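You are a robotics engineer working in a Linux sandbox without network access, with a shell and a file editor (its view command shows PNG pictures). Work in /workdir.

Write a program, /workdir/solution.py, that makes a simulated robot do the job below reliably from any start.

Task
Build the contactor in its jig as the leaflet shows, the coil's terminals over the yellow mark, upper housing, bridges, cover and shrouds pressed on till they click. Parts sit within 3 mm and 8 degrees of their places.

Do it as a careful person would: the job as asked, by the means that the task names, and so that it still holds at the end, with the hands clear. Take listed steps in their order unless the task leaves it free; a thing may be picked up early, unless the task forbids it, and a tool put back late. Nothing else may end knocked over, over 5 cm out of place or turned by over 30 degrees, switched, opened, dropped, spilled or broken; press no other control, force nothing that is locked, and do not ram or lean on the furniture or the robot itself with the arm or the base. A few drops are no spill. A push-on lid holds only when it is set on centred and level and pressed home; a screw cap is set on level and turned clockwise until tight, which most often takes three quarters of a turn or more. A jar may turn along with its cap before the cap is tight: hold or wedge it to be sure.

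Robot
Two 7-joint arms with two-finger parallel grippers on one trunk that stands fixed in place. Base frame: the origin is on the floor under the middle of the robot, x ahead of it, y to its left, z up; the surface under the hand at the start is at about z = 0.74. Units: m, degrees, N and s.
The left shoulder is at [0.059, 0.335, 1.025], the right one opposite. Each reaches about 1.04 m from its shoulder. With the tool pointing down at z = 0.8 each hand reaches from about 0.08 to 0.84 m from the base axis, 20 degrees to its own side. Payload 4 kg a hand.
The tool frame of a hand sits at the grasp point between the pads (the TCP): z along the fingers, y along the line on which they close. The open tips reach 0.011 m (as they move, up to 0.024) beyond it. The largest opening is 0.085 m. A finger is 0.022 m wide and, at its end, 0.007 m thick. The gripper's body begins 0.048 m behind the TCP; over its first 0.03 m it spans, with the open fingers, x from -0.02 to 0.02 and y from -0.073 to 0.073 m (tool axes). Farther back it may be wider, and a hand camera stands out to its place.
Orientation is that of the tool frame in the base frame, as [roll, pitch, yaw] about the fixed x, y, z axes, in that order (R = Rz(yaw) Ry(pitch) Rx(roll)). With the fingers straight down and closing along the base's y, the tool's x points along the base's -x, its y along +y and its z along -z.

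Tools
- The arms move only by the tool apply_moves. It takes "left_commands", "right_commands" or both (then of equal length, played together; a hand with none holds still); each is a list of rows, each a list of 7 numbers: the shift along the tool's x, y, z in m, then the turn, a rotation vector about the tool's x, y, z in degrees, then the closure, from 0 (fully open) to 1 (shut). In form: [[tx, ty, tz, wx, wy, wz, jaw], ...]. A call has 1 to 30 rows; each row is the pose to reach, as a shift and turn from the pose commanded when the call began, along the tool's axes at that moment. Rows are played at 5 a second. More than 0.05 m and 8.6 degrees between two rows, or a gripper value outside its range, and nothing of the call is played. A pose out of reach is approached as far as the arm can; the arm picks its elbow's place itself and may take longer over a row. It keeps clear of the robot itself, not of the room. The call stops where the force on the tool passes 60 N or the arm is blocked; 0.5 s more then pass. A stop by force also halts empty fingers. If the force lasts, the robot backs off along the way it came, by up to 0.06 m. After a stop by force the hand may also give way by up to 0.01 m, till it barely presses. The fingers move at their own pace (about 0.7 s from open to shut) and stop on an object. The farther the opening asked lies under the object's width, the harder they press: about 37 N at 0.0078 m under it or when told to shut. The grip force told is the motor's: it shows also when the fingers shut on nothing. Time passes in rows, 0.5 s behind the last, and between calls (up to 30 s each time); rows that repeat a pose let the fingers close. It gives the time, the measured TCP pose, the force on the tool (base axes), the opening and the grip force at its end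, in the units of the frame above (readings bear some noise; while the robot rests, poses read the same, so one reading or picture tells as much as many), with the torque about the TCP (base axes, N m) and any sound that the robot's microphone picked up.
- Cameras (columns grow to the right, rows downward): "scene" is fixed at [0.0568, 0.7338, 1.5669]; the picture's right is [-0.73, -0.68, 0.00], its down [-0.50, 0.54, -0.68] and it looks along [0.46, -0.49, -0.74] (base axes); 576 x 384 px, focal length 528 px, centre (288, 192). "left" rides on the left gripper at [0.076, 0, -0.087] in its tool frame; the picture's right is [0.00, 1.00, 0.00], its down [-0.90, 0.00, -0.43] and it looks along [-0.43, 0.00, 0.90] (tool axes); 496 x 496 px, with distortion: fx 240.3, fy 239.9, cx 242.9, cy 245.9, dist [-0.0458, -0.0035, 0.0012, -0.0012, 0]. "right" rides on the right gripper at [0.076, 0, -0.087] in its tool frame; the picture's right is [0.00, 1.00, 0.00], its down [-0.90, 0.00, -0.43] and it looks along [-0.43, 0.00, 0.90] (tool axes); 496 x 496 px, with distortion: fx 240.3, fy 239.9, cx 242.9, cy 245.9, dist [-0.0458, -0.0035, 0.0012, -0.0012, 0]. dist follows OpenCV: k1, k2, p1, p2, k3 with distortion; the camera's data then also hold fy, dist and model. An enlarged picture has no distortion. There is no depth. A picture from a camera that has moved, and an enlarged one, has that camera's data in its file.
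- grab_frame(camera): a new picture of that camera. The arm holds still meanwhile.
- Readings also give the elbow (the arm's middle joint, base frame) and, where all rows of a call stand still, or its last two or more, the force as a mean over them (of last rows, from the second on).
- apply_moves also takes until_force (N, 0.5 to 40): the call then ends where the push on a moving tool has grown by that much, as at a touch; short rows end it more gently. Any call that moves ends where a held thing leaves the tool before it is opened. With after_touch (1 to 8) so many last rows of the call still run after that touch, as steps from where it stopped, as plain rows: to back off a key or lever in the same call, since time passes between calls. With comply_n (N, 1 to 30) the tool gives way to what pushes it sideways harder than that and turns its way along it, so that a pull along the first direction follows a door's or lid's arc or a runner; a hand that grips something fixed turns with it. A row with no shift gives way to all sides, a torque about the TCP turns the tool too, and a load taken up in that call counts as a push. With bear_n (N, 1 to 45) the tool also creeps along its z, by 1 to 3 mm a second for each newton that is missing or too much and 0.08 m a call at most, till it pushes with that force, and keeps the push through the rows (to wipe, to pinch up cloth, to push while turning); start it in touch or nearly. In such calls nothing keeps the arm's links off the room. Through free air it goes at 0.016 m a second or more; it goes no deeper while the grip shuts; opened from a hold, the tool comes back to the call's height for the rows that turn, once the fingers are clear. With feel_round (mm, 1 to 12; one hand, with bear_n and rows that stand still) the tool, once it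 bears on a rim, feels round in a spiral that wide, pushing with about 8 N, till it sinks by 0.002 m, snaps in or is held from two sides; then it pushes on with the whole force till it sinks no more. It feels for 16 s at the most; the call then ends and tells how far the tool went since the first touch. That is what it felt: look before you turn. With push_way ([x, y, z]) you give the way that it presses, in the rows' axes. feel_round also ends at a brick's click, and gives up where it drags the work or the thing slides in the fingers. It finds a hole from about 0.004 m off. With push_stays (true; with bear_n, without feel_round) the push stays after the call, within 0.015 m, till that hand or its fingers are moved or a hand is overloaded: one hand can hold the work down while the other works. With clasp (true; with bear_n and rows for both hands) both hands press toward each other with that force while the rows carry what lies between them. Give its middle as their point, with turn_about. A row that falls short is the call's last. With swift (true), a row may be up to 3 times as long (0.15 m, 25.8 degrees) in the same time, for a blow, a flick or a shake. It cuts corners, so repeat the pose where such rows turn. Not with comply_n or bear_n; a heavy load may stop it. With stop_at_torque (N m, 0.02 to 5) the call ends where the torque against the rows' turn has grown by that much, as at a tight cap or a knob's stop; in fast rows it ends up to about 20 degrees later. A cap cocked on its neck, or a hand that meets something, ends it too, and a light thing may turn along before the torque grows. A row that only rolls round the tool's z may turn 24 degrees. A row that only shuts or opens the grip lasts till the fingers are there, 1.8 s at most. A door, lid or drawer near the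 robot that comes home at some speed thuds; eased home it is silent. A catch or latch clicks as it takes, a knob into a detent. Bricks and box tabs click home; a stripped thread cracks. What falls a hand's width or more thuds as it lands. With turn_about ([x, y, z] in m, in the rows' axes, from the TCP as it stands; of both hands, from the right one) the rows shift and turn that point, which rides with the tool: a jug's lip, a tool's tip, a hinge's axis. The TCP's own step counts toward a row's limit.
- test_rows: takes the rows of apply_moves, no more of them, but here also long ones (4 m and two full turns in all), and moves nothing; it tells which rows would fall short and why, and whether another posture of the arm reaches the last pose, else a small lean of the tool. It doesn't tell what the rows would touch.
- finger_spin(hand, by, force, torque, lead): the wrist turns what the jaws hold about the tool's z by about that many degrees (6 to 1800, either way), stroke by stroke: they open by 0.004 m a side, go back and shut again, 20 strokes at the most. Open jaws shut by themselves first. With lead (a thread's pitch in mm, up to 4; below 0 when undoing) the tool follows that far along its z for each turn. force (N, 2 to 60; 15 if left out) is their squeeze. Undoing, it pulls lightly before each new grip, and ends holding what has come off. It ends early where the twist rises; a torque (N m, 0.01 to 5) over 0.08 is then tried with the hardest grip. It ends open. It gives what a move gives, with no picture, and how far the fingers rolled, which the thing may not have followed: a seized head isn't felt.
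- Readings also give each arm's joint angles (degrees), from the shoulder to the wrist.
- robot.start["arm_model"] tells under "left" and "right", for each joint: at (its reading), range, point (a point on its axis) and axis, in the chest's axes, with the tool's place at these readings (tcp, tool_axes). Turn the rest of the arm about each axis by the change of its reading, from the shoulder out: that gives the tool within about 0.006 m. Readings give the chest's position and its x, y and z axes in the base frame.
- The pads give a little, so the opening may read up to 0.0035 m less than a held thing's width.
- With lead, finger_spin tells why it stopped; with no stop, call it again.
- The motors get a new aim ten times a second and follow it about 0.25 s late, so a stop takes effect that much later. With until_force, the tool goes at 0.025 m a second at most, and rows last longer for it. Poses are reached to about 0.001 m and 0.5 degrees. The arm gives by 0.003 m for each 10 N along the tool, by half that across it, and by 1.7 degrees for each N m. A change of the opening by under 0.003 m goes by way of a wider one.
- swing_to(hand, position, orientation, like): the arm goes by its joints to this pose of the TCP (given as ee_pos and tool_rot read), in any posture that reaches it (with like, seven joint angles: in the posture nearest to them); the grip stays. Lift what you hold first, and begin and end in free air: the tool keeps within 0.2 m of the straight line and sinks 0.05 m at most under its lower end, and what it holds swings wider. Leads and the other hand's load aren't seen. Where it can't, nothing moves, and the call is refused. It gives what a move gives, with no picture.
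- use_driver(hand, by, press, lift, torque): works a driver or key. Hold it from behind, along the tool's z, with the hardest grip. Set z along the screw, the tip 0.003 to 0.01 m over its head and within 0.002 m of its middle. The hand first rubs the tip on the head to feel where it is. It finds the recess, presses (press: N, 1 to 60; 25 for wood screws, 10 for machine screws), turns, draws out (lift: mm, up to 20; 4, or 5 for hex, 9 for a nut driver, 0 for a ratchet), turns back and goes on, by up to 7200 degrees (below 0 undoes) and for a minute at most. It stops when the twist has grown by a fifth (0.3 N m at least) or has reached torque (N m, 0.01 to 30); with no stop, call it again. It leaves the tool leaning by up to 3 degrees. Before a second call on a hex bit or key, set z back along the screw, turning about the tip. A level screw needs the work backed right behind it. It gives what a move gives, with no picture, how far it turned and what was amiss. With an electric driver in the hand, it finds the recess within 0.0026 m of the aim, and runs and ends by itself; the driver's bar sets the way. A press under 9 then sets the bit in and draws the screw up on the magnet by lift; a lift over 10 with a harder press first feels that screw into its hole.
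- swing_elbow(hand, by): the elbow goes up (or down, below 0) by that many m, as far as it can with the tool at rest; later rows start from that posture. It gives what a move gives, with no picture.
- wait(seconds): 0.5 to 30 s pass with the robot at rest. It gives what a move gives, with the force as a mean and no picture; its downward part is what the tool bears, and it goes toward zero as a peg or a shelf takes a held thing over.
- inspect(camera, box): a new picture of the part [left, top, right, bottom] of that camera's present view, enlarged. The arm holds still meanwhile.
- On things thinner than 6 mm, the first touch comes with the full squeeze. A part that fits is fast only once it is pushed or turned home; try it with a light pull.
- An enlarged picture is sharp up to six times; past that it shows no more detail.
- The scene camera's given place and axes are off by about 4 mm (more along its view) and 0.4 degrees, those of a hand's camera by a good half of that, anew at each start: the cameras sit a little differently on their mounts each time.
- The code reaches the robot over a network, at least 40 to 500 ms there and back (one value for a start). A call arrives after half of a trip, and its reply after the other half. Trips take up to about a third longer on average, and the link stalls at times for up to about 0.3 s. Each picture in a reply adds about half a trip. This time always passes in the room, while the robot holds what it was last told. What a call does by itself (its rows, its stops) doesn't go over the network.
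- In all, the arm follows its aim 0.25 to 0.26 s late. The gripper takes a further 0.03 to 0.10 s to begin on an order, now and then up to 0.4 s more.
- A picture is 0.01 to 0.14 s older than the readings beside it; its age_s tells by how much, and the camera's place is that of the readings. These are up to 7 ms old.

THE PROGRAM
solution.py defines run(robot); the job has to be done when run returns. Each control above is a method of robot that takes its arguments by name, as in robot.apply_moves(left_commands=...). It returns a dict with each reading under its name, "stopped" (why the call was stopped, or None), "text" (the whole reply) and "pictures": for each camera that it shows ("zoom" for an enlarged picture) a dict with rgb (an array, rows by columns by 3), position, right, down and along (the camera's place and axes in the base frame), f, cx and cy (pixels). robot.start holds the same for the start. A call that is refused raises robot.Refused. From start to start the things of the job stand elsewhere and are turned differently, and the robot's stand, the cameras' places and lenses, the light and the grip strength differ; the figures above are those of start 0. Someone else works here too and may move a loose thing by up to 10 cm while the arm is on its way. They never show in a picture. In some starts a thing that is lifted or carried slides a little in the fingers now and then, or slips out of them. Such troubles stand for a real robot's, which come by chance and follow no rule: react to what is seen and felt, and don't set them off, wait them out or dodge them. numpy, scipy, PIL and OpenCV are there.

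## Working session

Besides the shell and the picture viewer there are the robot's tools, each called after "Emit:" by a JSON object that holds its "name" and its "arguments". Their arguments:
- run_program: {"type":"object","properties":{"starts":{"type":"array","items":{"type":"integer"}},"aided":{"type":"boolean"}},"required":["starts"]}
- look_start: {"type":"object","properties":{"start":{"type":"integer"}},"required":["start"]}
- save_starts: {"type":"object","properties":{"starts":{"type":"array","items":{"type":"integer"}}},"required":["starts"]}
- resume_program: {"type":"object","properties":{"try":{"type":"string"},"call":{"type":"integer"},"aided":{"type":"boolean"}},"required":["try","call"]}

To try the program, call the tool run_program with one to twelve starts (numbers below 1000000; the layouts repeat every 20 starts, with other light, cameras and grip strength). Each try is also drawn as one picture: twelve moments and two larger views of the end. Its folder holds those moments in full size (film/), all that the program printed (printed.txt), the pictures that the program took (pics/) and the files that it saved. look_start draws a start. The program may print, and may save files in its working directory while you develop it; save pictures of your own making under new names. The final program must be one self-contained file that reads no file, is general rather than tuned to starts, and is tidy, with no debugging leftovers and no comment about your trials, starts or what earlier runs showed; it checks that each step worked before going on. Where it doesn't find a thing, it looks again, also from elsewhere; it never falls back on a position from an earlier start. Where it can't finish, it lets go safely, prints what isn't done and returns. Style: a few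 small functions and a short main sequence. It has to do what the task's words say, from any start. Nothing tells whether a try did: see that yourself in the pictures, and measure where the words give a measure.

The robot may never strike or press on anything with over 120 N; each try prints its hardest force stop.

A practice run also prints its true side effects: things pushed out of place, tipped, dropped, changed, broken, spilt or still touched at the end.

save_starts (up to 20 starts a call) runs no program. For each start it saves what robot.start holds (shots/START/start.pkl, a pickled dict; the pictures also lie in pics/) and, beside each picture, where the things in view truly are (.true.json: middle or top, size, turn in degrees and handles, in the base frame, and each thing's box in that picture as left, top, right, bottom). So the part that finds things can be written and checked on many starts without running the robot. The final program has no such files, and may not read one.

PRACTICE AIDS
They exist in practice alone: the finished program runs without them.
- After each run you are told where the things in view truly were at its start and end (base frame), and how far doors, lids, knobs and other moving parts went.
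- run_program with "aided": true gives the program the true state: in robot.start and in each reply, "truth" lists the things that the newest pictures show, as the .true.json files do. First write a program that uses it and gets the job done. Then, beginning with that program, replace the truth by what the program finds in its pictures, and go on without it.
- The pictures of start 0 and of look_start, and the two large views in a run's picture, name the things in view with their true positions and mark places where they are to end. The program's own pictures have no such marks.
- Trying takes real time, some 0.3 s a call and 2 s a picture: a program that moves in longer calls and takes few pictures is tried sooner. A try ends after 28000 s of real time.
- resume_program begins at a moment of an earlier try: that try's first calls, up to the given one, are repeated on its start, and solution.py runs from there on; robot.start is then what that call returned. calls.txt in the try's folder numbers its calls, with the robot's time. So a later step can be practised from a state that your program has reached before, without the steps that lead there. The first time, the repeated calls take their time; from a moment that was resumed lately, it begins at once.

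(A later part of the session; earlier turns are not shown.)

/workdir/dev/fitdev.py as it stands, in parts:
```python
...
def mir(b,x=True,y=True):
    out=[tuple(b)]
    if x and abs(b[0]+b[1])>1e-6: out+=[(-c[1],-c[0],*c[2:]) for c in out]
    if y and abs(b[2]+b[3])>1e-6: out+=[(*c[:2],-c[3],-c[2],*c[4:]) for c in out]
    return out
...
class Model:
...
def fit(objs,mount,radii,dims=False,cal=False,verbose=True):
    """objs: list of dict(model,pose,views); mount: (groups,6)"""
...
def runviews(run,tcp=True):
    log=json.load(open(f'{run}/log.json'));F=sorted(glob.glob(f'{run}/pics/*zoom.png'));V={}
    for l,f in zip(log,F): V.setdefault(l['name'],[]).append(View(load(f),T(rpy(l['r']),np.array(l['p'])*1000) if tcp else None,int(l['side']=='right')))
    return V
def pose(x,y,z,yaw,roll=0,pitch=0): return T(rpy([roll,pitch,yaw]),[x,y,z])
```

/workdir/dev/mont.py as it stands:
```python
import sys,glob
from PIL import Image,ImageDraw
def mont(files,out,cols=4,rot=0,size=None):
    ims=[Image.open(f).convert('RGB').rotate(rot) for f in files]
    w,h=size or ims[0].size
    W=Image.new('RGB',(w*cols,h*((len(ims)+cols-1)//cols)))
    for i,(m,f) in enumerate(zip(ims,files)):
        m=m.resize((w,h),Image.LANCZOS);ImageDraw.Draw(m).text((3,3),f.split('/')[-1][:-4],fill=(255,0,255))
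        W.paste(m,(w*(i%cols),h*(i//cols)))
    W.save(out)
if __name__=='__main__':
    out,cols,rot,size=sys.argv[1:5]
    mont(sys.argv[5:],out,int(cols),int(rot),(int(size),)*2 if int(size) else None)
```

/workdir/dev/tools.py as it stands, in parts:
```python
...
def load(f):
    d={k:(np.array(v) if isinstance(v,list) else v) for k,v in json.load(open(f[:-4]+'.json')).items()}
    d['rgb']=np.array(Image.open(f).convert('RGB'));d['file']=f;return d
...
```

View /workdir/pics/m.png

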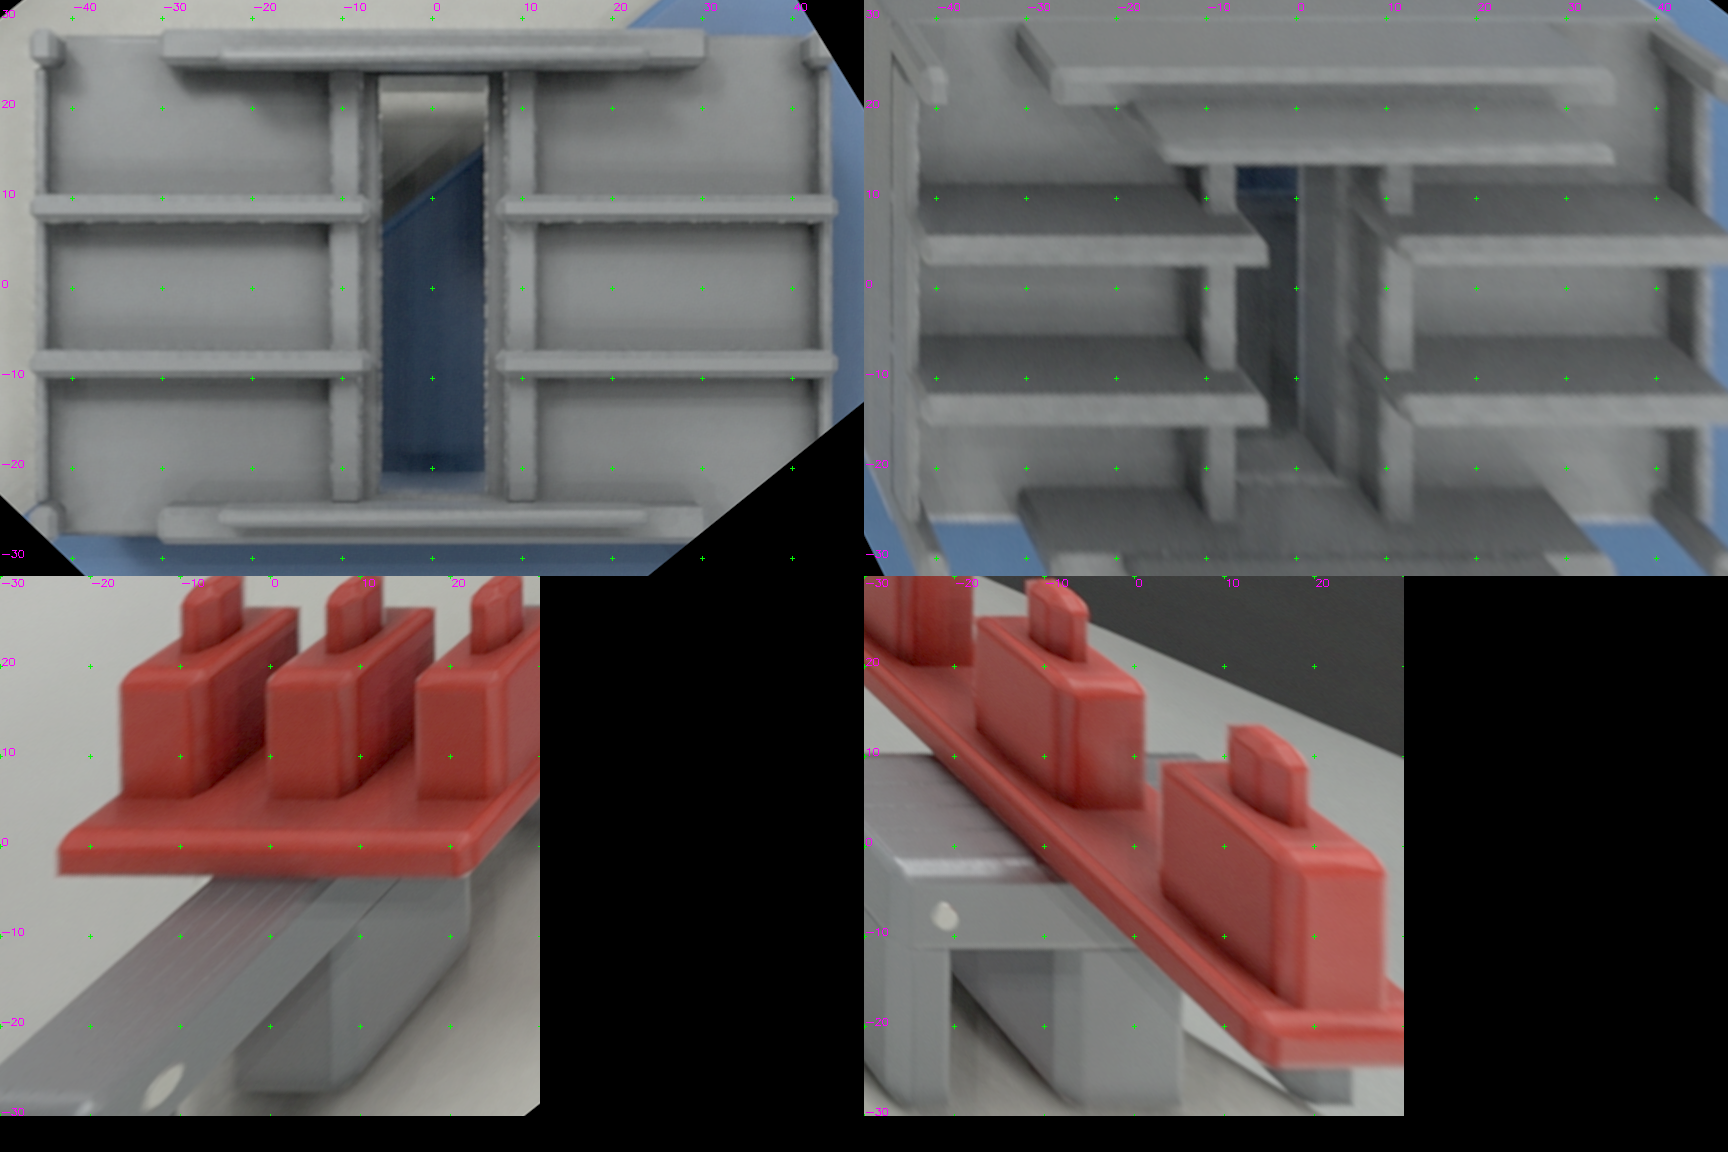

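```bash
cd /workdir/dev; cat > m4.py <<'E'
from fitdev import *
import pickle,m1,m2
R=pickle.load(open('m2.pkl','rb'));V=runviews('/workdir/runs/005_start0');mount=np.array([[-1.38,2.38,0.5,-0.13,0.23,0.08]])
V['cover']=V['cover'][2:]
def housing(p):
    B=mir((p.hx,p.X,-p.Y,p.Y,0,p.H))+mir((-p.X,p.X,p.sa,p.Y,0,p.H))
    B+=mir((p.r0,p.X,p.ra,p.rb,p.H,p.rz))+mir((-p.sx,p.sx,p.sa,p.Y,p.H,p.sz))+mir((-p.tx,p.tx,p.ta,p.tb,p.H,p.tz))+mir((p.c0,p.X,p.sa,p.Y,p.H,p.cz))
    B+=mir((p.i0,p.i1,-p.sa,p.sa,p.H,p.iz))+mir((p.e0,p.X,-p.sa,p.sa,p.H,p.ez))
    return B,mir((-p.lx,p.lx,p.Y+.1,p.Y+.1,p.l0,p.l1)),[]
R['housing'][0].update(hx=6,sx=29.3,i0=8,i1=11.3,iz=32,e0=42.5,ez=33,H=30,ta=24,tb=26,sa=24);[R['housing'][0].pop(k) for k in('hy','r1','ca')]
R['armature'][0].update(rz=31,y1=27,y0=18.5,rx=7.5,ry=23,a=5,b=5,pr=2)
R['bobbin'][0].update(cx=16.7,cy=17)
fn={n:d[0] for n,d in m2.D.items()};fn['housing']=housing;fn['base']=m1.base
R['base']=({'px': 78.89, 'py': 54.36, 'pt': 10, 'ax': 44.02, 'ay0': 28.36, 'ay1': 37.63, 'az': 5.94, 'bx0': 44.52, 'bx1': 53.46, 'by': 28.15, 'X': 43.83, 'Y': 27.78, 'fl': 4.0, 'wi': 26.95, 'H': 45.52, 't0': 27, 't1': 39.47, 'ty': 23.82, 'tz': 49.65, 'r0': 8, 'r1': 10.95, 'rz': 8.81, 's0': 24.49, 'sz': 13.67, 'lx': 42.12, 'l0': 42.06, 'l1': 52.03, 'mx': 20.18},pose(590,125,750.9,-89.8))
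O=[dict(model=Model(fn[n],R[n][0],1.5),pose=R[n][1],views=V[n],n=n) for n in R]
for o in O: fit([o],mount,[1.5,1,1,.7],dims=True,verbose=False)
fit(O,mount,[1,.7,.7,.6],dims=True,cal=True);print([o['n'] for o in O])
pickle.dump(({o['n']:(o['model'].par,o['pose']) for o in O},mount),open('m4.pkl','wb'))
E
time python3 m4.py
```

```text
rms 0.112 score 0.364 mount [[-1.06  2.5   0.34 -0.09  0.12  0.2 ]]
  pose [689.18 266.61 748.52] [ -1.52  -0.25 168.91]
  pose [407.17 173.66 740.99] [  0.16  -0.18 -58.55]
  pose [364.42 345.56 741.4 ] [  -0.01   -0.02 -140.56]
  pose [490.78 187.17 741.13] [  1.32  -0.   -40.97]
  pose [459.8  107.99 740.88] [ 0.44 -0.33 12.11]
  pose [621.6  515.28 746.9 ] [-11.4    1.4    8.63]
  pose [627.5  -22.14 745.17] [ -8.97   0.18 -26.25]
  pose [574.07 275.   748.21] [ -0.05  -0.   140.98]
  pose [589.99 125.02 750.89] [ -0.07   0.05 -89.95]
   {'X': 25.76, 'Y': 6.65, 'yk': 9.13, 'c': 6.68, 'H': 29.34, 'li': 19.14}
   {'X': 17.85, 'Y': 21.04, 'f': 2.98, 'cx': 17.35, 'cy': 16.83, 'H': 29.81, 'h': 7.68, 'tx': 13.2, 'ty': 23.08, 't0': 19.57, 't1': 28.69, 'n0': 13.54, 'n1': 16.9, 'nw': 3.85, 'nz': 31.81}
   {'X': 25.49, 'Y': 6.39, 'y0': 17.63, 'y1': 26.28, 'c': 6.51, 'c0': 0.11, 'li': 19.78, 'rx': 8.04, 'ry': 22.2, 'rz': 31.41, 'pi': 17.07, 'a': 4.47, 'b': 4.81, 'pz': 44.95, 'pr': 1.53, 'H': 52.01}
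   {'a': 6.84, 'b': 5.75, 'H': 14.35, 'L': 23.18, 'w': 4.33, 't': 2.25, 'hy': 3.93, 'h0': 3.68, 'h1': 10.59, 'sr': 2.46, 'tx': 19.24, 'tz': 3.88, 'tr': 3.12}
   {'h': 2.62, 'a': 6.04, 'b': 6.03, 'H': 13.24, 'L': 19.5, 'w': 4.32, 't0': 1.42, 't1': 3.58}
   {'X': 26.3, 'Y': 27.78, 'H': 21.74, 'rx': 5.1, 'ry': 8.12, 'v0': 18.18, 'v1': 22.0, 'vy': 4.94, 'pi': 17.16}
   {'X': 7.98, 'Y': 27.86, 'z0': 18.37, 'H': 22.67, 'lx': 5.06, 'l0': 25.47, 'l1': 27.1, 'r': 3.32, 'pi': 17.06}
   {'hx': 5.82, 'X': 44.06, 'Y': 27.99, 'H': 30.7, 'r0': 7.34, 'ra': 7.05, 'rb': 10.08, 'rz': 35.8, 'sx': 29.54, 'sa': 24.51, 'sz': 37.22, 'tx': 22.4, 'ta': 23.76, 'tb': 25.38, 'tz': 41.22, 'c0': 41.53, 'cz': 35.86, 'lx': 31.17, 'l0': 5.96, 'l1': 22.31, 'i0': 8.07, 'i1': 11.34, 'iz': 33.46, 'e0': 42.86, 'ez': 33.43}
   {'px': 78.92, 'py': 54.4, 'pt': 10.17, 'ax': 44.1, 'ay0': 28.45, 'ay1': 37.66, 'az': 5.92, 'bx0': 44.55, 'bx1': 53.46, 'by': 28.17, 'X': 43.87, 'Y': 27.8, 'fl': 4.0, 'wi': 26.99, 'H': 45.61, 't0': 26.89, 't1': 39.6, 'ty': 23.97, 'tz': 49.29, 'r0': 8.81, 'r1': 10.95, 'rz': 8.76, 's0': 24.5, 'sz': 13.65, 'lx': 42.12, 'l0': 42.13, 'l1': 52.08, 'mx': 20.26}
['core', 'bobbin', 'armature', 'contact', 'bridge', 'cover', 'shroud', 'housing', 'base']
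real	0m7.964s
user	0m9.964s
sys	0m0.666s
```

```bash
cd /workdir; cat > solution.py <<'E'
import numpy as np,time,json
from scipy.spatial.transform import Rotation as Rot
np.set_printoptions(precision=2,suppress=True,linewidth=170)
inv=np.linalg.inv
def T(R=np.eye(3),p=(0,0,0)):
    M=np.eye(4);M[:3,:3]=R;M[:3,3]=p;return M
def rpy(r): return Rot.from_euler('xyz',r,degrees=True).as_matrix()
def down(x,y,z,yaw,tilt=0): return T(rpy([180,tilt,180+yaw]),(x,y,z))
def log(M): return np.r_[M[:3,3],Rot.from_matrix(M[:3,:3]).as_rotvec(degrees=True)]
class Hand:
    def __init__(s,robot,side): s.robot=robot;s.side=side;s.jaw=0;s.read(robot.start);s.sg=1 if side=='left' else -1
    def read(s,r): s.r=r;s.pose=T(rpy(r[s.side+'_tool_rot']),np.array(r[s.side+'_ee_pos'])*1000);s.q=r[s.side+'_joint angles'];return r
    def go(s,P,hold=0,step=45,**kw):
        d=log(inv(s.pose)@P);n=int(max(1,np.ceil(np.linalg.norm(d[:3])/step),np.ceil(np.linalg.norm(d[3:])/8)))
        rows=[[*(d[:3]*i/n/1000),*(d[3:]*i/n),s.jaw] for i in list(range(1,n+1))+[n]*hold]
        return s.read(s.robot.apply_moves(**{s.side+'_commands':np.array(rows).tolist()},**kw))
    def swing(s,P):
        az=np.degrees(np.arctan2(P[1,3]-335*s.sg,P[0,3]-60));rel=(np.degrees(np.arctan2(-P[1,0],-P[0,0]))-az)%360
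        like=[-s.sg*az,45,0,75,0,60,float(np.clip(s.sg*(180-rel),-170,170))]
        return s.read(s.robot.swing_to(hand=s.side,position=(P[:3,3]/1000).tolist(),orientation=Rot.from_matrix(P[:3,:3]).as_euler('xyz',degrees=True).tolist(),like=like))
    def rep(s,tag,P): print(tag,round(s.r['clock'],1),log(inv(P)@s.pose),s.q,s.r[s.side+'_gripper_width'],s.r[s.side+'_ft_force'],s.r['stopped'])
def run(robot):
    L=Hand(robot,'left');R=Hand(robot,'right')
    for h,P in ((R,down(450,-350,950,180)),(L,down(450,450,900,180)),(L,down(600,50,920,90)),(L,down(600,50,920,300)),(L,down(300,335,850,20)),(L,down(450,450,900,90))):
        t=time.time()
        try: h.swing(P);h.rep('swing %.1f'%(time.time()-t),P)
        except robot.Refused as e: print('refused',e)
        h.go(P);h.rep('  fix',P)
    print(L.r['text'])
    for P in (down(590,125,880,90),down(590,125,840,90),down(591,125,840,90),down(591.3,125.3,840,90.5),down(591.3,125.3,880,200),down(450,450,880,200)):
        t=time.time();L.go(P);L.rep('go %.1f'%(time.time()-t),P)
        for i in range(2): L.go(P);L.rep('   ',P)
    L.read(robot.swing_elbow(hand='left',by=0.2));L.rep('elbow',P)
    for jaw in (0,.25,.5,.75,.85,1):
        L.jaw=jaw;P=down(490,430,780,180);L.go(P,hold=3);L.rep('jaw %.2f'%jaw,P)
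        t=time.time();L.go(down(490,430,750,180),step=3,until_force=3);print('  touch',time.time()-t,L.pose[:3,3],L.r['left_ft_force'],L.r['stopped'],L.r['clock'])
    print(L.r['text'])
    L.go(down(490,430,760,180),step=3,until_force=15);print('  touch',L.pose[:3,3],L.r['left_ft_force'],L.r['stopped'],L.r['clock'])
    L.jaw=.8;L.go(down(450,300,930,180));
    R.swing(T(rpy([90,0,180])@rpy([0,0,90])@rpy([0,25,0]),(450,20,980)));R.rep('r',R.pose)
    for y in (180,270): L.go(down(450,300,930,y));robot.grab_frame(camera='right');json.dump(L.pose.tolist(),open(f'L{y}.json','w'))
    robot.grab_frame(camera='left')
E
```

```text
(no output)
```

Emit:
{"name": "run_program", "arguments": {"starts": [0]}}

```text
start 0: the program crashed; ended at 102 s after 46 calls; force stops 0; side effects: none; picture: runs/006_start0/film.png
truly, at the start (base frame, m): magnet core middle [0.689, 0.266, 0.763], turned 168.0 degrees; blue bobbin middle [0.406, 0.173, 0.756], turned -59.0 degrees; return spring middle [0.572, 0.586, 0.746], turned -179.0 degrees; red armature middle [0.365, 0.346, 0.766], turned -141.0 degrees; fixed contact middle [0.497, 0.182, 0.747], turned 140.0 degrees; fixed contact middle [0.388, -0.222, 0.747], turned -161.0 degrees; fixed contact middle [0.516, -0.324, 0.747], turned 144.0 degrees; fixed contact middle [0.697, 0.051, 0.747], turned 41.0 degrees; fixed contact middle [0.652, -0.216, 0.755], turned -167.0 degrees; fixed contact middle [0.432, 0.005, 0.755], turned 98.0 degrees; upper housing middle [0.574, 0.275, 0.768], turned 141.0 degrees; contact bridge middle [0.569, -0.228, 0.755], turned -36.0 degrees; contact bridge middle [0.46, 0.108, 0.747], turned 12.0 degrees; contact bridge middle [0.536, -0.007, 0.751], turned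 144.0 degrees; arc cover middle [0.622, 0.518, 0.757], turned 9.0 degrees; terminal shroud middle [0.628, -0.02, 0.755], turned -26.0 degrees
truly, at the end (base frame, m): magnet core middle [0.689, 0.266, 0.763], turned 168.0 degrees; blue bobbin middle [0.406, 0.173, 0.756], turned -59.0 degrees; return spring middle [0.572, 0.586, 0.746], turned -179.0 degrees; red armature middle [0.365, 0.346, 0.766], turned -141.0 degrees; fixed contact middle [0.497, 0.182, 0.747], turned 140.0 degrees; fixed contact middle [0.388, -0.222, 0.747], turned -161.0 degrees; fixed contact middle [0.516, -0.324, 0.747], turned 144.0 degrees; fixed contact middle [0.652, -0.216, 0.755], turned -167.0 degrees; fixed contact middle [0.432, 0.005, 0.755], turned 98.0 degrees; upper housing middle [0.574, 0.275, 0.768], turned 141.0 degrees; contact bridge middle [0.569, -0.228, 0.755], turned -36.0 degrees; contact bridge middle [0.46, 0.108, 0.747], turned 12.0 degrees; contact bridge middle [0.536, -0.007, 0.751], turned 144.0 degrees; arc cover middle [0.622, 0.518, 0.757], turned 9.0 degrees; terminal shroud middle [0.628, -0.02, 0.755], turned -26.0 degrees; terminal shroud middle [0.63, -0.154, 0.759], turned -76.0 degrees
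.5, 33.9, 12.9] 0.0001 [1.0, -0.2, 0.2] None
  touch 1.156383991241455 [491.  430.2 771.8] [0.5, -0.1, 1.1] stopped in row 5 (left hand): the force on the tool changed by as much as was asked; the commanded pose now lies on the row's line, as far along as the tool got 97.8
clock: 97.8
left_ee_pos: [0.491, 0.4302, 0.7718]
left_tool_rot: [-180.0, 0.0, -0.1]
left_ft_force: [0.5, -0.1, 1.1]
left_wrist_torque: [-0.01, -0.04, 0.01]
left_gripper_width: 0.0001
left_gripper_force: 27.1
left_joint angles: [-13.6, 40.4, -0.5, 106.9, 0.5, 32.8, 13.0]
left_elbow: [0.326, 0.3998, 1.3455]
right_ee_pos: [0.4503, -0.3496, 0.9495]
right_tool_rot: [-179.9, 0.1, 0.1]
right_ft_force: [-0.2, -0.1, -0.4]
right_wrist_torque: [-0.01, 0.01, -0.01]
right_gripper_width: 0.0852
right_gripper_force: 0.0
right_joint angles: [-22.4, 19.4, -25.2, 104.2, 9.4, 58.5, -6.5]
right_elbow: [0.1871, -0.3891, 1.4212]
left joints allow a turn about the tool's z of: [220.0, -250.0]
chest position: [-0.0002, -0.0002, 1.0248]
chest axes: [[1.0, 0.0, 0.0], [0.0, 1.0, 0.0], [0.0, 0.0, 1.0]]
stopped in row 5 (left hand): the force on the tool changed by as much as was asked; the commanded pose now lies on the row's line, as far along as the tool got
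  touch [490.9 430.1 771.8] [-0.6, 0.6, 1.1] stopped in row 4 (left hand): the force on the tool changed by as much as was asked; the commanded pose now lies on the row's line, as far along as the tool got 99.3
Traceback (most recent call last):
  File "solution.py", line 40, in run
    R.swing(T(rpy([90,0,180])@rpy([0,0,90])@rpy([0,25,0]),(450,20,980)));R.rep('r',R.pose)
    ~~~~~~~^^^^^^^^^^^^^^^^^^^^^^^^^^^^^^^^^^^^^^^^^^^^^^^^^^^^^^^^^^^^^
  File "solution.py", line 20, in swing
    return s.read(s.robot.swing_to(hand=s.side,position=(P[:3,3]/1000).tolist(),orientation=Rot.from_matrix(P[:3,:3]).as_euler('xyz',degrees=True).tolist(),like=like))
                  ~~~~~~~~~~~~~~~~^^^^^^^^^^^^^^^^^^^^^^^^^^^^^^^^^^^^^^^^^^^^^^^^^^^^^^^^^^^^^^^^^^^^^^^^^^^^^^^^^^^^^^^^^^^^^^^^^^^^^^^^^^^^^^^^^^^^^^^^^^^^^^^^^^^^
Refused: it found no way there; nothing moved
```

```bash
cd /workdir; grep -v -E '^(left_|right_|chest|clock)' runs/006_start0/printed.txt | cut -c1-200 | head -52
```

```text
swing 4.1 8.2 [-0.3  0.2 -0.3  0.1 -0.1 -0.1] [-22.5, 19.3, -25.3, 104.2, 9.4, 58.6, -6.4] 0.0852 [0.0, 0.5, 0.9] None
  fix 9.1 [ 0.4 -0.5  0.3  0.1 -0.1 -0.1] [-22.4, 19.5, -25.3, 104.2, 9.5, 58.6, -6.5] 0.0852 [-0.4, -0.4, -0.2] None
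swing 4.1 17.8 [-0.2  0.3 -0.5 -0.1 -0.2 -0.1] [-33.8, 25.5, -22.8, 105.7, 12.3, 51.4, 5.2] 0.0852 [0.4, -0.8, 0.2] None
  fix 18.6 [-0.1  0.3  0.4  0.3  0.3 -0.1] [-33.6, 25.2, -22.7, 106.3, 12.5, 50.6, 4.9] 0.0852 [-0.8, -0.4, 0.5] None
swing 2.2 22.6 [ 0.   0.3  0.2 -0.1 -0.2 -0. ] [32.7, 46.8, 12.0, 59.2, -8.9, 75.1, 67.9] 0.0852 [-0.5, -0.3, 0.5] None
  fix 23.4 [ 0.4 -0.4 -0.1  0.2  0.2 -0.1] [32.6, 46.5, 11.9, 59.7, -9.0, 74.4, 68.0] 0.0852 [0.3, 0.3, 1.3] None
swing 6.0 34.9 [ 0.19 -0.12  0.2  -0.1  -0.    0.2 ] [28.3, 46.4, 2.3, 59.3, -1.6, 74.2, -146.1] 0.0852 [-0.7, 0.1, -0.6] None
  fix 35.8 [-0.22 -0.01  0.3  -0.1   0.1  -0.3 ] [28.4, 46.5, 2.4, 59.1, -1.7, 74.4, -146.6] 0.0852 [0.5, -0.7, 0.1] None
swing 7.0 50.0 [-0.13  0.06 -0.4  -0.1  -0.1  -0.3 ] [-47.9, 22.6, -58.4, 137.8, 35.1, 35.0, 121.4] 0.0852 [-0.3, -0.2, -0.5] None
  fix 50.8 [ 0.03 -0.09  0.8  -0.1  -0.1   0.2 ] [-47.7, 22.9, -58.2, 137.9, 35.5, 34.9, 121.5] 0.0852 [0.1, -0.5, 0.3] None
swing 1.2 53.1 [ 0.7  0.2  0.1 -0.1  0.2  0.1] [-37.4, 26.4, -27.9, 105.7, 15.1, 51.7, 92.6] 0.0852 [-0.3, -0.1, -0.5] None
  fix 53.9 [-1.4  0.4  0.   0.2 -0.1 -0.2] [-37.5, 26.1, -27.7, 106.0, 15.4, 51.3, 92.3] 0.0852 [0.4, 0.1, 0.0] None
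left joints allow a turn about the tool's z of: [130.0, -350.0]
go 1.4 56.9 [-0.5 -0.7  0.3 -0.1 -0.1  0.2] [8.5, 46.0, -24.4, 72.8, 19.2, 65.3, 55.9] 0.0852 [0.7, 0.7, 0.5] None
    58.5 [ 1.7  0.1  0.4 -0.  -0.2 -0.2] [8.8, 45.9, -24.3, 72.8, 19.1, 65.3, 55.2] 0.0852 [-0.5, -0.4, 0.5] None
    59.2 [0.  0.3 0.4 0.3 0.2 0.3] [8.3, 45.6, -24.6, 73.6, 19.2, 64.4, 55.8] 0.0852 [0.4, 0.6, 0.3] None
go 0.6 60.2 [ 0.4 -0.2 -1.  -0.1 -0.2 -0.2] [9.0, 48.6, -23.4, 75.3, 20.1, 60.4, 54.5] 0.0852 [-0.3, 0.4, -1.4] None
    61.2 [-0.7 -0.9 -0.8 -0.4  0.2 -0.2] [8.5, 48.8, -23.7, 75.1, 19.8, 60.5, 55.0] 0.0852 [1.1, -0.2, 0.3] None
    62.0 [ 0.7  1.5  0.3  0.  -0.2  0.3] [8.9, 48.5, -23.5, 75.8, 20.3, 59.9, 54.7] 0.0852 [-0.3, 0.8, -0.5] None
go 0.9 62.8 [-0.2  0.1  0.2  0.3  0.2 -0.2] [8.6, 48.4, -23.5, 76.0, 20.2, 59.3, 54.5] 0.0852 [0.4, 0.1, -0.3] None
    63.6 [-0.2  0.9  0.7 -0.1 -0.2  0.3] [8.9, 48.7, -23.5, 75.4, 20.3, 60.1, 54.9] 0.0852 [0.6, -0.5, -0.4] None
    64.4 [-0.2 -1.3  0.5  0.3  0.2 -0.2] [8.7, 48.6, -23.5, 75.6, 20.2, 59.5, 54.6] 0.0852 [0.0, 0.7, 0.4] None
go 0.4 65.2 [ 0.39  0.8  -0.6  -0.1  -0.2   0.3 ] [8.9, 48.6, -23.4, 75.3, 20.2, 60.2, 54.5] 0.0852 [-1.1, 0.2, -0.4] None
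    66.0 [-0.89 -1.11  0.2  -0.4   0.2  -0.2 ] [8.5, 49.0, -23.5, 74.7, 19.8, 60.6, 54.7] 0.0852 [0.1, -0.6, 0.5] None
    66.8 [ 0.49  0.6   0.5  -0.1  -0.2  -0.2 ] [9.0, 48.7, -23.2, 75.3, 20.1, 60.1, 54.1] 0.0852 [-0.1, 0.5, 0.5] None
go 1.7 70.3 [ 0.19  0.07 -0.6  -0.4   0.4   0.1 ] [23.0, 42.8, 4.0, 74.3, -3.1, 62.4, -38.6] 0.0852 [-0.3, -0.4, 0.2] None
    71.1 [-0.61 -0.97  1.4   0.1  -0.4   0.  ] [22.9, 43.5, 3.9, 73.4, -3.2, 63.6, -38.5] 0.0852 [0.8, 0.0, 0.4] None
    71.9 [-0.03  0.95 -1.1  -0.2   0.3   0.1 ] [23.2, 43.0, 4.1, 73.8, -3.0, 62.9, -38.8] 0.0852 [0.3, -0.3, -0.5] None
go 1.4 74.9 [ 0.77 -0.36 -2.9   0.2   0.2   0.1 ] [-13.1, 24.9, 5.5, 108.1, -2.9, 47.0, 0.2] 0.0852 [0.6, 0.2, 0.2] None
    76.4 [-0.32 -1.18  0.6  -0.   -0.3  -0.3 ] [-13.4, 25.4, 5.5, 108.1, -3.2, 47.0, 0.3] 0.0852 [-0.2, -0.2, 0.2] None
    77.2 [ 0.03  0.22  0.    0.   -0.3   0.1 ] [-13.3, 25.3, 5.4, 108.0, -3.1, 47.1, 0.4] 0.0852 [0.2, -0.2, -0.7] None
elbow 78.1 [-0.16  0.15  0.3   0.   -0.3   0.1 ] [-13.3, 25.4, 5.4, 108.0, -3.1, 47.1, 0.4] 0.0852 [0.0, -0.1, -0.1] None
jaw 0.00 79.9 [ 1.3  0.3 -1.   0.   0.3 -0. ] [-13.5, 39.1, -0.4, 106.9, 0.4, 33.7, 12.8] 0.0852 [-0.4, 0.4, 0.4] None
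  touch 1.6898438930511475 [489.8 428.9 758.6] [-0.1, -0.3, -0.1] stopped in row 9 (left hand): the force on the tool changed by as much as was asked; the commanded pose now lies on the row's line, as
jaw 0.25 83.8 [ 0.4 -0.1  1.6  0.3 -0.2 -0.1] [-13.0, 39.5, 0.0, 106.7, 0.7, 33.8, 12.4] 0.064 [-0.5, -0.5, 0.2] None
  touch 1.3175277709960938 [489.1 429.3 765.7] [0.2, -0.7, 0.7] stopped in row 7 (left hand): the force on the tool changed by as much as was asked; the commanded pose now lies on the row's line, as f
jaw 0.50 87.2 [ 0.3 -0.9  0.2  0.   0.1 -0.1] [-13.7, 39.3, -0.4, 106.9, 0.4, 33.7, 12.9] 0.0421 [0.2, 0.3, -0.1] None
  touch 1.1004366874694824 [490.1 430.4 770.2] [-0.3, -0.2, 0.2] stopped in row 5 (left hand): the force on the tool changed by as much as was asked; the commanded pose now lies on the row's line, as 
jaw 0.75 90.2 [-0.5  0.  -0.5  0.   0.   0.5] [-13.7, 39.2, -0.6, 107.0, 0.6, 33.9, 13.2] 0.0214 [-0.2, 0.8, -0.2] None
  touch 1.0571491718292236 [490.2 429.9 772.1] [-0.1, -0.3, 0.7] stopped in row 5 (left hand): the force on the tool changed by as much as was asked; the commanded pose now lies on the row's line, as 
jaw 0.85 93.2 [-0.2  0.2  0.   0.   0.   0.1] [-13.6, 39.2, -0.5, 106.9, 0.5, 33.9, 12.9] 0.0125 [-0.9, -0.7, -0.4] None
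  touch 1.162968397140503 [490.  430.5 772.3] [0.4, -0.9, 0.4] stopped in row 5 (left hand): the force on the tool changed by as much as was asked; the commanded pose now lies on the row's line, as fa
jaw 1.00 96.3 [0.4 0.  0.2 0.  0.  0.1] [-13.6, 39.4, -0.5, 106.8, 0.5, 33.9, 12.9] 0.0001 [1.0, -0.2, 0.2] None
  touch 1.156383991241455 [491.  430.2 771.8] [0.5, -0.1, 1.1] stopped in row 5 (left hand): the force on the tool changed by as much as was asked; the commanded pose now lies on the row's line, as fa
left joints allow a turn about the tool's z of: [220.0, -250.0]
stopped in row 5 (left hand): the force on the tool changed by as much as was asked; the commanded pose now lies on the row's line, as far along as the tool got
  touch [490.9 430.1 771.8] [-0.6, 0.6, 1.1] stopped in row 4 (left hand): the force on the tool changed by as much as was asked; the commanded pose now lies on the row's line, as far along as the too
Traceback (most recent call last):
```

```bash
cd /workdir; python3 - <<'E'
s=open('solution.py').read()
s=s[:s.index('def run')]
open('dev/hand0.py','w').write(s)
s+='''
def cmd(h,P,n=1,hold=0,**kw):
    d=log(inv(h.aim)@P)
    rows=[[*(d[:3]*i/n/1000),*(d[3:]*i/n),h.jaw] for i in list(range(1,n+1))+[n]*hold]
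    h.read(h.robot.apply_moves(**{h.side+'_commands':np.array(rows).tolist()},**kw));h.aim=P
def exp(v): return T(Rot.from_rotvec(v[3:],degrees=True).as_matrix(),v[:3])
def run(robot):
    L=Hand(robot,'left');R=Hand(robot,'right');L.aim=L.pose
    rng=np.random.default_rng(0)
    R.go(down(400,-350,1000,-30))
    cmd(L,down(590,125,900,90),14)
    for k in range(5):
        print('---')
        x,y=590+rng.uniform(-20,20),125+rng.uniform(-20,20);yaw=90+rng.uniform(-5,5)
        P=down(x,y,900,yaw);cmd(L,P,2);L.rep('top',P)
        if k<2:
            for i in range(3): cmd(L,P,1,i*2);L.rep('same',P)
        for z in (870,860,855,850,845):
            P=down(x,y,z,yaw);cmd(L,P,1 if k%2 else 4);L.rep('down',P)
        G=P
        for i in range(5):
            e=log(inv(L.pose)@G);e[3:]=0;cmd(L,L.aim@exp(e*(.5,.3,.5,.3,1)[k]));L.rep('gain',G)
    L.jaw=.8;L.go(down(450,300,930,180));
    R.go(down(400,0,1000,60));R.go(down(430,60,930,90,40));R.rep('r',R.pose)
    for y in (180,270): L.go(down(450,300,930,y));robot.grab_frame(camera='right');json.dump(L.pose.tolist(),open(f'L{y}.json','w'))
    robot.grab_frame(camera='left')
'''
open('solution.py','w').write(s)
E
```

```text
(no output)
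```

Emit:
{"name": "run_program", "arguments": {"starts": [0]}}

```text
start 0: the program ran to its end; ended at 81 s after 71 calls; force stops 0; side effects: none; picture: runs/007_start0/film.png
truly, at the start (base frame, m): magnet core middle [0.689, 0.266, 0.763], turned 168.0 degrees; blue bobbin middle [0.406, 0.173, 0.756], turned -59.0 degrees; return spring middle [0.572, 0.586, 0.746], turned -179.0 degrees; red armature middle [0.365, 0.346, 0.766], turned -141.0 degrees; fixed contact middle [0.497, 0.182, 0.747], turned 140.0 degrees; fixed contact middle [0.388, -0.222, 0.747], turned -161.0 degrees; fixed contact middle [0.516, -0.324, 0.747], turned 144.0 degrees; fixed contact middle [0.697, 0.051, 0.747], turned 41.0 degrees; fixed contact middle [0.652, -0.216, 0.755], turned -167.0 degrees; fixed contact middle [0.432, 0.005, 0.755], turned 98.0 degrees; upper housing middle [0.574, 0.275, 0.768], turned 141.0 degrees; contact bridge middle [0.569, -0.228, 0.755], turned -36.0 degrees; contact bridge middle [0.46, 0.108, 0.747], turned 12.0 degrees; contact bridge middle [0.536, -0.007, 0.751], turned 144.0 degrees; arc cover middle [0.622, 0.518, 0.757], turned 9.0 degrees; terminal shroud middle [0.628, -0.02, 0.755], turned -26.0 degrees
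truly, at the end (base frame, m): magnet core middle [0.689, 0.266, 0.763], turned 168.0 degrees; blue bobbin middle [0.406, 0.173, 0.756], turned -59.0 degrees; return spring middle [0.572, 0.586, 0.746], turned -179.0 degrees; red armature middle [0.365, 0.346, 0.766], turned -141.0 degrees; fixed contact middle [0.497, 0.182, 0.747], turned 140.0 degrees; fixed contact middle [0.388, -0.222, 0.747], turned -161.0 degrees; fixed contact middle [0.697, 0.051, 0.747], turned 41.0 degrees; fixed contact middle [0.432, 0.005, 0.755], turned 98.0 degrees; upper housing middle [0.574, 0.275, 0.768], turned 141.0 degrees; contact bridge middle [0.46, 0.108, 0.747], turned 12.0 degrees; contact bridge middle [0.536, -0.007, 0.751], turned 144.0 degrees; arc cover middle [0.622, 0.518, 0.757], turned 9.0 degrees; terminal shroud middle [0.628, -0.02, 0.755], turned -26.0 degrees; terminal shroud middle [0.63, -0.154, 0.759], turned -76.0 degrees; magnet kit board middle [0.56, 0.385, 0.744], turned -90.0 degrees; lower housing middle [0.59, 0.125, 0.775], turned -90.0 degrees
3 [ 0.08 -0.61  0.7   0.2  -0.   -0.27] [14.8, 46.5, -8.6, 71.9, 7.1, 62.0, 70.6] 0.0852 [0.2, -0.8, 0.0] None
down 50.1 [ 0.07 -0.71  0.8   0.2   0.1  -0.27] [14.8, 46.8, -8.6, 72.3, 7.2, 61.2, 70.5] 0.0852 [-0.5, -0.4, -0.1] None
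down 50.9 [ 0.1  -0.41  1.1   0.2  -0.   -0.17] [14.8, 47.2, -8.6, 72.6, 7.3, 60.5, 70.5] 0.0852 [0.0, -0.2, -0.2] None
down 51.7 [ 0.15  0.19  1.    0.2  -0.   -0.27] [14.8, 47.4, -8.6, 73.1, 7.3, 59.8, 70.4] 0.0852 [-0.7, -0.4, -0.1] None
gain 52.5 [ 0.04  0.1  -0.5   0.2  -0.   -0.27] [14.8, 47.3, -8.6, 73.0, 7.3, 60.0, 70.4] 0.0852 [0.0, -0.1, -0.6] None
gain 53.3 [ 0.04  0.1  -0.5   0.2  -0.   -0.27] [14.8, 47.3, -8.6, 73.0, 7.3, 60.0, 70.4] 0.0852 [-1.0, -0.4, 0.3] None
gain 54.1 [ 0.04  0.1  -0.4   0.2  -0.   -0.27] [14.8, 47.4, -8.6, 73.0, 7.3, 60.0, 70.4] 0.0852 [-0.1, 0.2, -0.3] None
gain 54.9 [ 0.69 -0.56  0.6   0.2  -0.   -0.27] [14.9, 47.5, -8.6, 72.8, 7.3, 60.0, 70.4] 0.0852 [-0.4, -1.0, 0.3] None
gain 55.7 [ 0.08  0.5   0.9   0.2  -0.   -0.27] [14.8, 47.4, -8.6, 73.1, 7.3, 59.8, 70.4] 0.0852 [-0.2, -0.3, 0.5] None
---
top 56.7 [-0.11 -1.11  0.    0.1  -0.2   0.1 ] [18.8, 45.1, -7.2, 66.3, 5.7, 68.9, 61.8] 0.0852 [1.1, 0.6, -0.8] None
down 58.1 [ 0.48 -0.89  1.    0.   -0.2   0.1 ] [19.5, 46.9, -5.6, 68.6, 4.8, 64.7, 62.4] 0.0852 [0.0, 0.1, -0.1] None
down 59.5 [ 0.28 -0.79  0.4   0.   -0.2   0.2 ] [19.5, 47.5, -5.7, 69.4, 4.9, 63.4, 62.4] 0.0852 [-0.1, 0.1, 0.2] None
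down 61.0 [-0.15 -0.21  0.5   0.   -0.2   0.2 ] [19.4, 47.7, -5.7, 69.8, 4.9, 62.7, 62.4] 0.0852 [-0.1, -0.1, -0.5] None
down 62.4 [-0.14 -0.31  0.5   0.   -0.2   0.2 ] [19.4, 48.1, -5.7, 70.1, 4.9, 62.1, 62.3] 0.0852 [0.5, 0.1, -0.7] None
down 63.8 [ 0.05 -0.2  -0.3   0.1  -0.2   0.2 ] [19.4, 48.3, -5.7, 70.5, 5.0, 61.4, 62.3] 0.0852 [0.4, -0.4, -0.6] None
gain 64.6 [ 0.05 -0.2  -0.3   0.   -0.2   0.2 ] [19.4, 48.3, -5.7, 70.5, 5.0, 61.4, 62.3] 0.0852 [0.1, -0.1, 0.0] None
gain 65.4 [-0.15 -0.11  0.7   0.   -0.2   0.2 ] [19.4, 48.4, -5.7, 70.6, 5.0, 61.3, 62.3] 0.0852 [-0.3, 0.4, -0.5] None
gain 66.2 [ 0.62  0.72 -0.2   0.1  -0.2   0.2 ] [19.5, 48.3, -5.7, 70.6, 5.0, 61.3, 62.2] 0.0852 [-0.8, 0.2, -0.2] None
gain 67.0 [-0.04 -0.31  0.9   0.   -0.2   0.2 ] [19.4, 48.4, -5.7, 70.5, 5.0, 61.3, 62.3] 0.0852 [-0.1, -0.7, 0.6] None
gain 67.8 [-0.26  0.09 -0.5   0.   -0.2   0.2 ] [19.4, 48.3, -5.7, 70.5, 5.0, 61.4, 62.3] 0.0852 [0.0, 0.2, 0.1] None
r 76.5 [ 0.  0.  0.  0. -0. -0.] [-14.7, 79.0, -102.8, 106.6, 78.7, 58.9, 175.2] 0.0852 [0.8, 0.2, -2.7] None
```

```bash
cd /workdir; cut -c1-105 runs/007_start0/printed.txt; python3 dev/mont.py pics/m.png 3 0 0 $(ls runs/007_start0/pics/*.png | tail -3)
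```

```text
---
top 7.0 [-0.5   0.12  1.5  -0.1  -0.1   0.01] [17.4, 43.7, -8.5, 69.7, 6.4, 67.2, 68.5] 0.0852 [-0.2, 0.4
same 7.8 [-0.42 -0.09  0.9  -0.   -0.1  -0.09] [17.3, 43.6, -8.5, 69.7, 6.4, 67.2, 68.5] 0.0852 [-0.8, -0
same 9.0 [-0.42 -0.09  0.9  -0.   -0.1  -0.09] [17.3, 43.6, -8.5, 69.7, 6.4, 67.2, 68.5] 0.0852 [0.2, -0.
same 10.6 [-0.42 -0.09  0.9  -0.   -0.1  -0.09] [17.3, 43.6, -8.5, 69.7, 6.4, 67.2, 68.5] 0.0852 [-0.2, 0
down 12.0 [-0.75  0.74  0.4  -0.   -0.1  -0.09] [17.3, 45.3, -8.4, 72.2, 6.8, 63.0, 68.2] 0.0852 [0.7, -0
down 13.4 [-0.19  0.19  0.   -0.   -0.1  -0.09] [17.3, 46.1, -8.4, 72.7, 6.9, 61.8, 68.0] 0.0852 [-0.2, -
down 14.8 [-1.16 -0.63  0.8  -0.   -0.1  -0.09] [17.3, 46.5, -8.4, 72.9, 7.0, 61.1, 68.1] 0.0852 [0.6, 0.
down 16.2 [-0.29  0.2  -0.1  -0.   -0.1  -0.09] [17.3, 46.7, -8.3, 73.3, 7.0, 60.5, 67.9] 0.0852 [-0.2, 0
down 17.6 [-0.63 -0.27 -1.1  -0.    0.   -0.09] [17.3, 47.0, -8.3, 73.6, 7.1, 59.9, 67.9] 0.0852 [0.9, 0.
gain 18.4 [-0.05  0.68  0.5  -0.   -0.1  -0.09] [17.4, 47.1, -8.3, 73.8, 7.1, 59.7, 67.8] 0.0852 [-0.4, 1
gain 19.2 [-0.15  0.69  0.4  -0.   -0.1  -0.09] [17.4, 47.1, -8.3, 73.8, 7.1, 59.7, 67.8] 0.0852 [-0.3, 0
gain 20.0 [ 0.59 -0.07  0.3  -0.   -0.1  -0.09] [17.4, 47.2, -8.3, 73.5, 7.1, 59.8, 67.8] 0.0852 [-0.3, -
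gain 20.8 [ 0.48 -0.16  0.3  -0.   -0.1  -0.09] [17.4, 47.2, -8.3, 73.5, 7.1, 59.8, 67.8] 0.0852 [0.7, 0.
gain 21.6 [-0.93 -0.25  0.5  -0.    0.   -0.09] [17.3, 47.1, -8.3, 73.7, 7.1, 59.7, 67.9] 0.0852 [-0.4, 0
---
top 22.6 [-0.85 -0.3   1.    0.3   0.    0.03] [16.5, 39.3, -7.0, 78.1, 5.1, 62.7, 61.6] 0.0852 [0.5, 0.4
same 23.4 [-0.33 -0.56  1.3   0.2   0.    0.03] [16.6, 39.4, -7.0, 77.8, 5.1, 62.9, 61.6] 0.0852 [0.0, -0
same 24.6 [-0.43 -0.57  1.3   0.2   0.    0.03] [16.6, 39.4, -7.0, 77.8, 5.1, 62.9, 61.6] 0.0852 [0.4, 0.
same 26.2 [-0.44 -0.47  1.3   0.2   0.    0.03] [16.6, 39.4, -7.0, 77.8, 5.1, 62.9, 61.6] 0.0852 [-0.2, -
down 27.0 [ 1.27 -0.55  0.3   0.2   0.    0.03] [16.8, 41.5, -6.9, 79.8, 5.5, 58.9, 61.1] 0.0852 [-0.8, -
down 27.9 [ 0.76 -0.39  1.3   0.2  -0.1   0.13] [17.5, 42.2, -5.6, 80.6, 4.6, 57.3, 61.8] 0.0852 [0.2, -0
down 28.6 [ 1.15 -0.26  0.6   0.2   0.    0.03] [17.5, 42.5, -5.6, 80.9, 4.7, 56.7, 61.8] 0.0852 [0.2, -0
down 29.5 [-0.49 -1.08  1.    0.2   0.    0.03] [17.3, 42.9, -5.6, 81.2, 4.7, 55.9, 61.9] 0.0852 [0.1, -0
down 30.4 [-0.65 -0.29  0.5   0.2   0.    0.03] [17.3, 43.2, -5.6, 81.6, 4.8, 55.2, 61.8] 0.0852 [0.0, -0
gain 31.2 [0.18 0.68 0.8  0.2  0.   0.13] [17.4, 43.1, -5.6, 81.7, 4.8, 55.2, 61.7] 0.0852 [0.1, -0.6, 0.
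gain 32.0 [-0.53 -0.58  0.3   0.2   0.    0.03] [17.3, 43.2, -5.6, 81.6, 4.8, 55.3, 61.8] 0.0852 [0.3, 0.
gain 32.8 [0.11 0.27 0.4  0.2  0.   0.13] [17.4, 43.1, -5.6, 81.7, 4.8, 55.2, 61.7] 0.0852 [1.1, 0.9, 0.2
gain 33.6 [0.12 0.17 0.2  0.2  0.   0.03] [17.4, 43.1, -5.6, 81.7, 4.8, 55.2, 61.7] 0.0852 [-0.1, -0.5, -
gain 34.4 [0.12 0.17 0.3  0.2  0.   0.03] [17.4, 43.1, -5.6, 81.7, 4.8, 55.2, 61.7] 0.0852 [0.3, -1.0, 0.
---
top 35.5 [-0.23  1.66 -0.3  -0.   -0.3  -0.06] [16.5, 42.2, -6.9, 72.0, 5.3, 66.1, 65.7] 0.0852 [0.2, 0.6
down 36.9 [ 0.37  0.87  0.8  -0.   -0.3  -0.06] [16.6, 44.3, -6.8, 74.1, 5.7, 62.1, 65.3] 0.0852 [0.0, 1.
down 38.3 [-0.12 -0.04  0.9  -0.   -0.3  -0.06] [16.6, 45.1, -6.8, 74.6, 5.8, 60.8, 65.2] 0.0852 [-0.2, -
down 39.7 [-0.22  0.46 -0.7  -0.   -0.3  -0.06] [16.6, 45.3, -6.8, 75.0, 5.9, 60.2, 65.2] 0.0852 [-0.9, -
down 41.1 [-0.72 -0.54  0.9  -0.   -0.3  -0.06] [16.5, 45.8, -6.8, 75.2, 6.0, 59.4, 65.2] 0.0852 [0.9, -0
down 42.5 [-0.52 -0.34  0.   -0.   -0.3  -0.06] [16.5, 46.1, -6.7, 75.4, 6.0, 58.9, 65.2] 0.0852 [-0.2, -
gain 43.3 [-0.52 -0.34 -0.2  -0.   -0.3  -0.06] [16.5, 46.1, -6.7, 75.4, 6.0, 58.9, 65.2] 0.0852 [-0.3, 0
gain 44.1 [ 0.28  0.27 -0.2  -0.   -0.3  -0.06] [16.6, 46.1, -6.7, 75.5, 6.0, 58.8, 65.0] 0.0852 [0.4, -0
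gain 44.9 [ 0.08  0.17 -0.2  -0.   -0.3  -0.06] [16.6, 46.1, -6.7, 75.5, 6.0, 58.9, 65.1] 0.0852 [0.5, 1.
gain 45.7 [ 1.08 -0.33  1.   -0.   -0.3  -0.06] [16.7, 46.3, -6.7, 75.3, 6.0, 58.9, 65.0] 0.0852 [0.1, 0.
gain 46.5 [ 0.28  0.27 -0.4  -0.   -0.3  -0.06] [16.6, 46.0, -6.8, 75.6, 6.0, 58.8, 65.1] 0.0852 [-0.8, 0
---
top 47.5 [-2.01 -0.42  1.1   0.2   0.1  -0.17] [14.6, 44.0, -8.8, 69.0, 6.6, 67.3, 71.3] 0.0852 [0.2, -0.
down 48.5 [ 0.56 -0.85  1.1   0.2  -0.   -0.27] [14.9, 45.9, -8.7, 71.1, 7.0, 63.3, 70.7] 0.0852 [0.1, 0.
down 49.3 [ 0.08 -0.61  0.7   0.2  -0.   -0.27] [14.8, 46.5, -8.6, 71.9, 7.1, 62.0, 70.6] 0.0852 [0.2, -0
down 50.1 [ 0.07 -0.71  0.8   0.2   0.1  -0.27] [14.8, 46.8, -8.6, 72.3, 7.2, 61.2, 70.5] 0.0852 [-0.5, -
down 50.9 [ 0.1  -0.41  1.1   0.2  -0.   -0.17] [14.8, 47.2, -8.6, 72.6, 7.3, 60.5, 70.5] 0.0852 [0.0, -0
down 51.7 [ 0.15  0.19  1.    0.2  -0.   -0.27] [14.8, 47.4, -8.6, 73.1, 7.3, 59.8, 70.4] 0.0852 [-0.7, -
gain 52.5 [ 0.04  0.1  -0.5   0.2  -0.   -0.27] [14.8, 47.3, -8.6, 73.0, 7.3, 60.0, 70.4] 0.0852 [0.0, -0
gain 53.3 [ 0.04  0.1  -0.5   0.2  -0.   -0.27] [14.8, 47.3, -8.6, 73.0, 7.3, 60.0, 70.4] 0.0852 [-1.0, -
gain 54.1 [ 0.04  0.1  -0.4   0.2  -0.   -0.27] [14.8, 47.4, -8.6, 73.0, 7.3, 60.0, 70.4] 0.0852 [-0.1, 0
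gain 54.9 [ 0.69 -0.56  0.6   0.2  -0.   -0.27] [14.9, 47.5, -8.6, 72.8, 7.3, 60.0, 70.4] 0.0852 [-0.4, -
gain 55.7 [ 0.08  0.5   0.9   0.2  -0.   -0.27] [14.8, 47.4, -8.6, 73.1, 7.3, 59.8, 70.4] 0.0852 [-0.2, -
---
top 56.7 [-0.11 -1.11  0.    0.1  -0.2   0.1 ] [18.8, 45.1, -7.2, 66.3, 5.7, 68.9, 61.8] 0.0852 [1.1, 0.6
down 58.1 [ 0.48 -0.89  1.    0.   -0.2   0.1 ] [19.5, 46.9, -5.6, 68.6, 4.8, 64.7, 62.4] 0.0852 [0.0, 0.
down 59.5 [ 0.28 -0.79  0.4   0.   -0.2   0.2 ] [19.5, 47.5, -5.7, 69.4, 4.9, 63.4, 62.4] 0.0852 [-0.1, 0
down 61.0 [-0.15 -0.21  0.5   0.   -0.2   0.2 ] [19.4, 47.7, -5.7, 69.8, 4.9, 62.7, 62.4] 0.0852 [-0.1, -
down 62.4 [-0.14 -0.31  0.5   0.   -0.2   0.2 ] [19.4, 48.1, -5.7, 70.1, 4.9, 62.1, 62.3] 0.0852 [0.5, 0.
down 63.8 [ 0.05 -0.2  -0.3   0.1  -0.2   0.2 ] [19.4, 48.3, -5.7, 70.5, 5.0, 61.4, 62.3] 0.0852 [0.4, -0
gain 64.6 [ 0.05 -0.2  -0.3   0.   -0.2   0.2 ] [19.4, 48.3, -5.7, 70.5, 5.0, 61.4, 62.3] 0.0852 [0.1, -0
gain 65.4 [-0.15 -0.11  0.7   0.   -0.2   0.2 ] [19.4, 48.4, -5.7, 70.6, 5.0, 61.3, 62.3] 0.0852 [-0.3, 0
gain 66.2 [ 0.62  0.72 -0.2   0.1  -0.2   0.2 ] [19.5, 48.3, -5.7, 70.6, 5.0, 61.3, 62.2] 0.0852 [-0.8, 0
gain 67.0 [-0.04 -0.31  0.9   0.   -0.2   0.2 ] [19.4, 48.4, -5.7, 70.5, 5.0, 61.3, 62.3] 0.0852 [-0.1, -
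gain 67.8 [-0.26  0.09 -0.5   0.   -0.2   0.2 ] [19.4, 48.3, -5.7, 70.5, 5.0, 61.4, 62.3] 0.0852 [0.0, 0.
r 76.5 [ 0.  0.  0.  0. -0. -0.] [-14.7, 79.0, -102.8, 106.6, 78.7, 58.9, 175.2] 0.0852 [0.8, 0.2, -2.7] 
```

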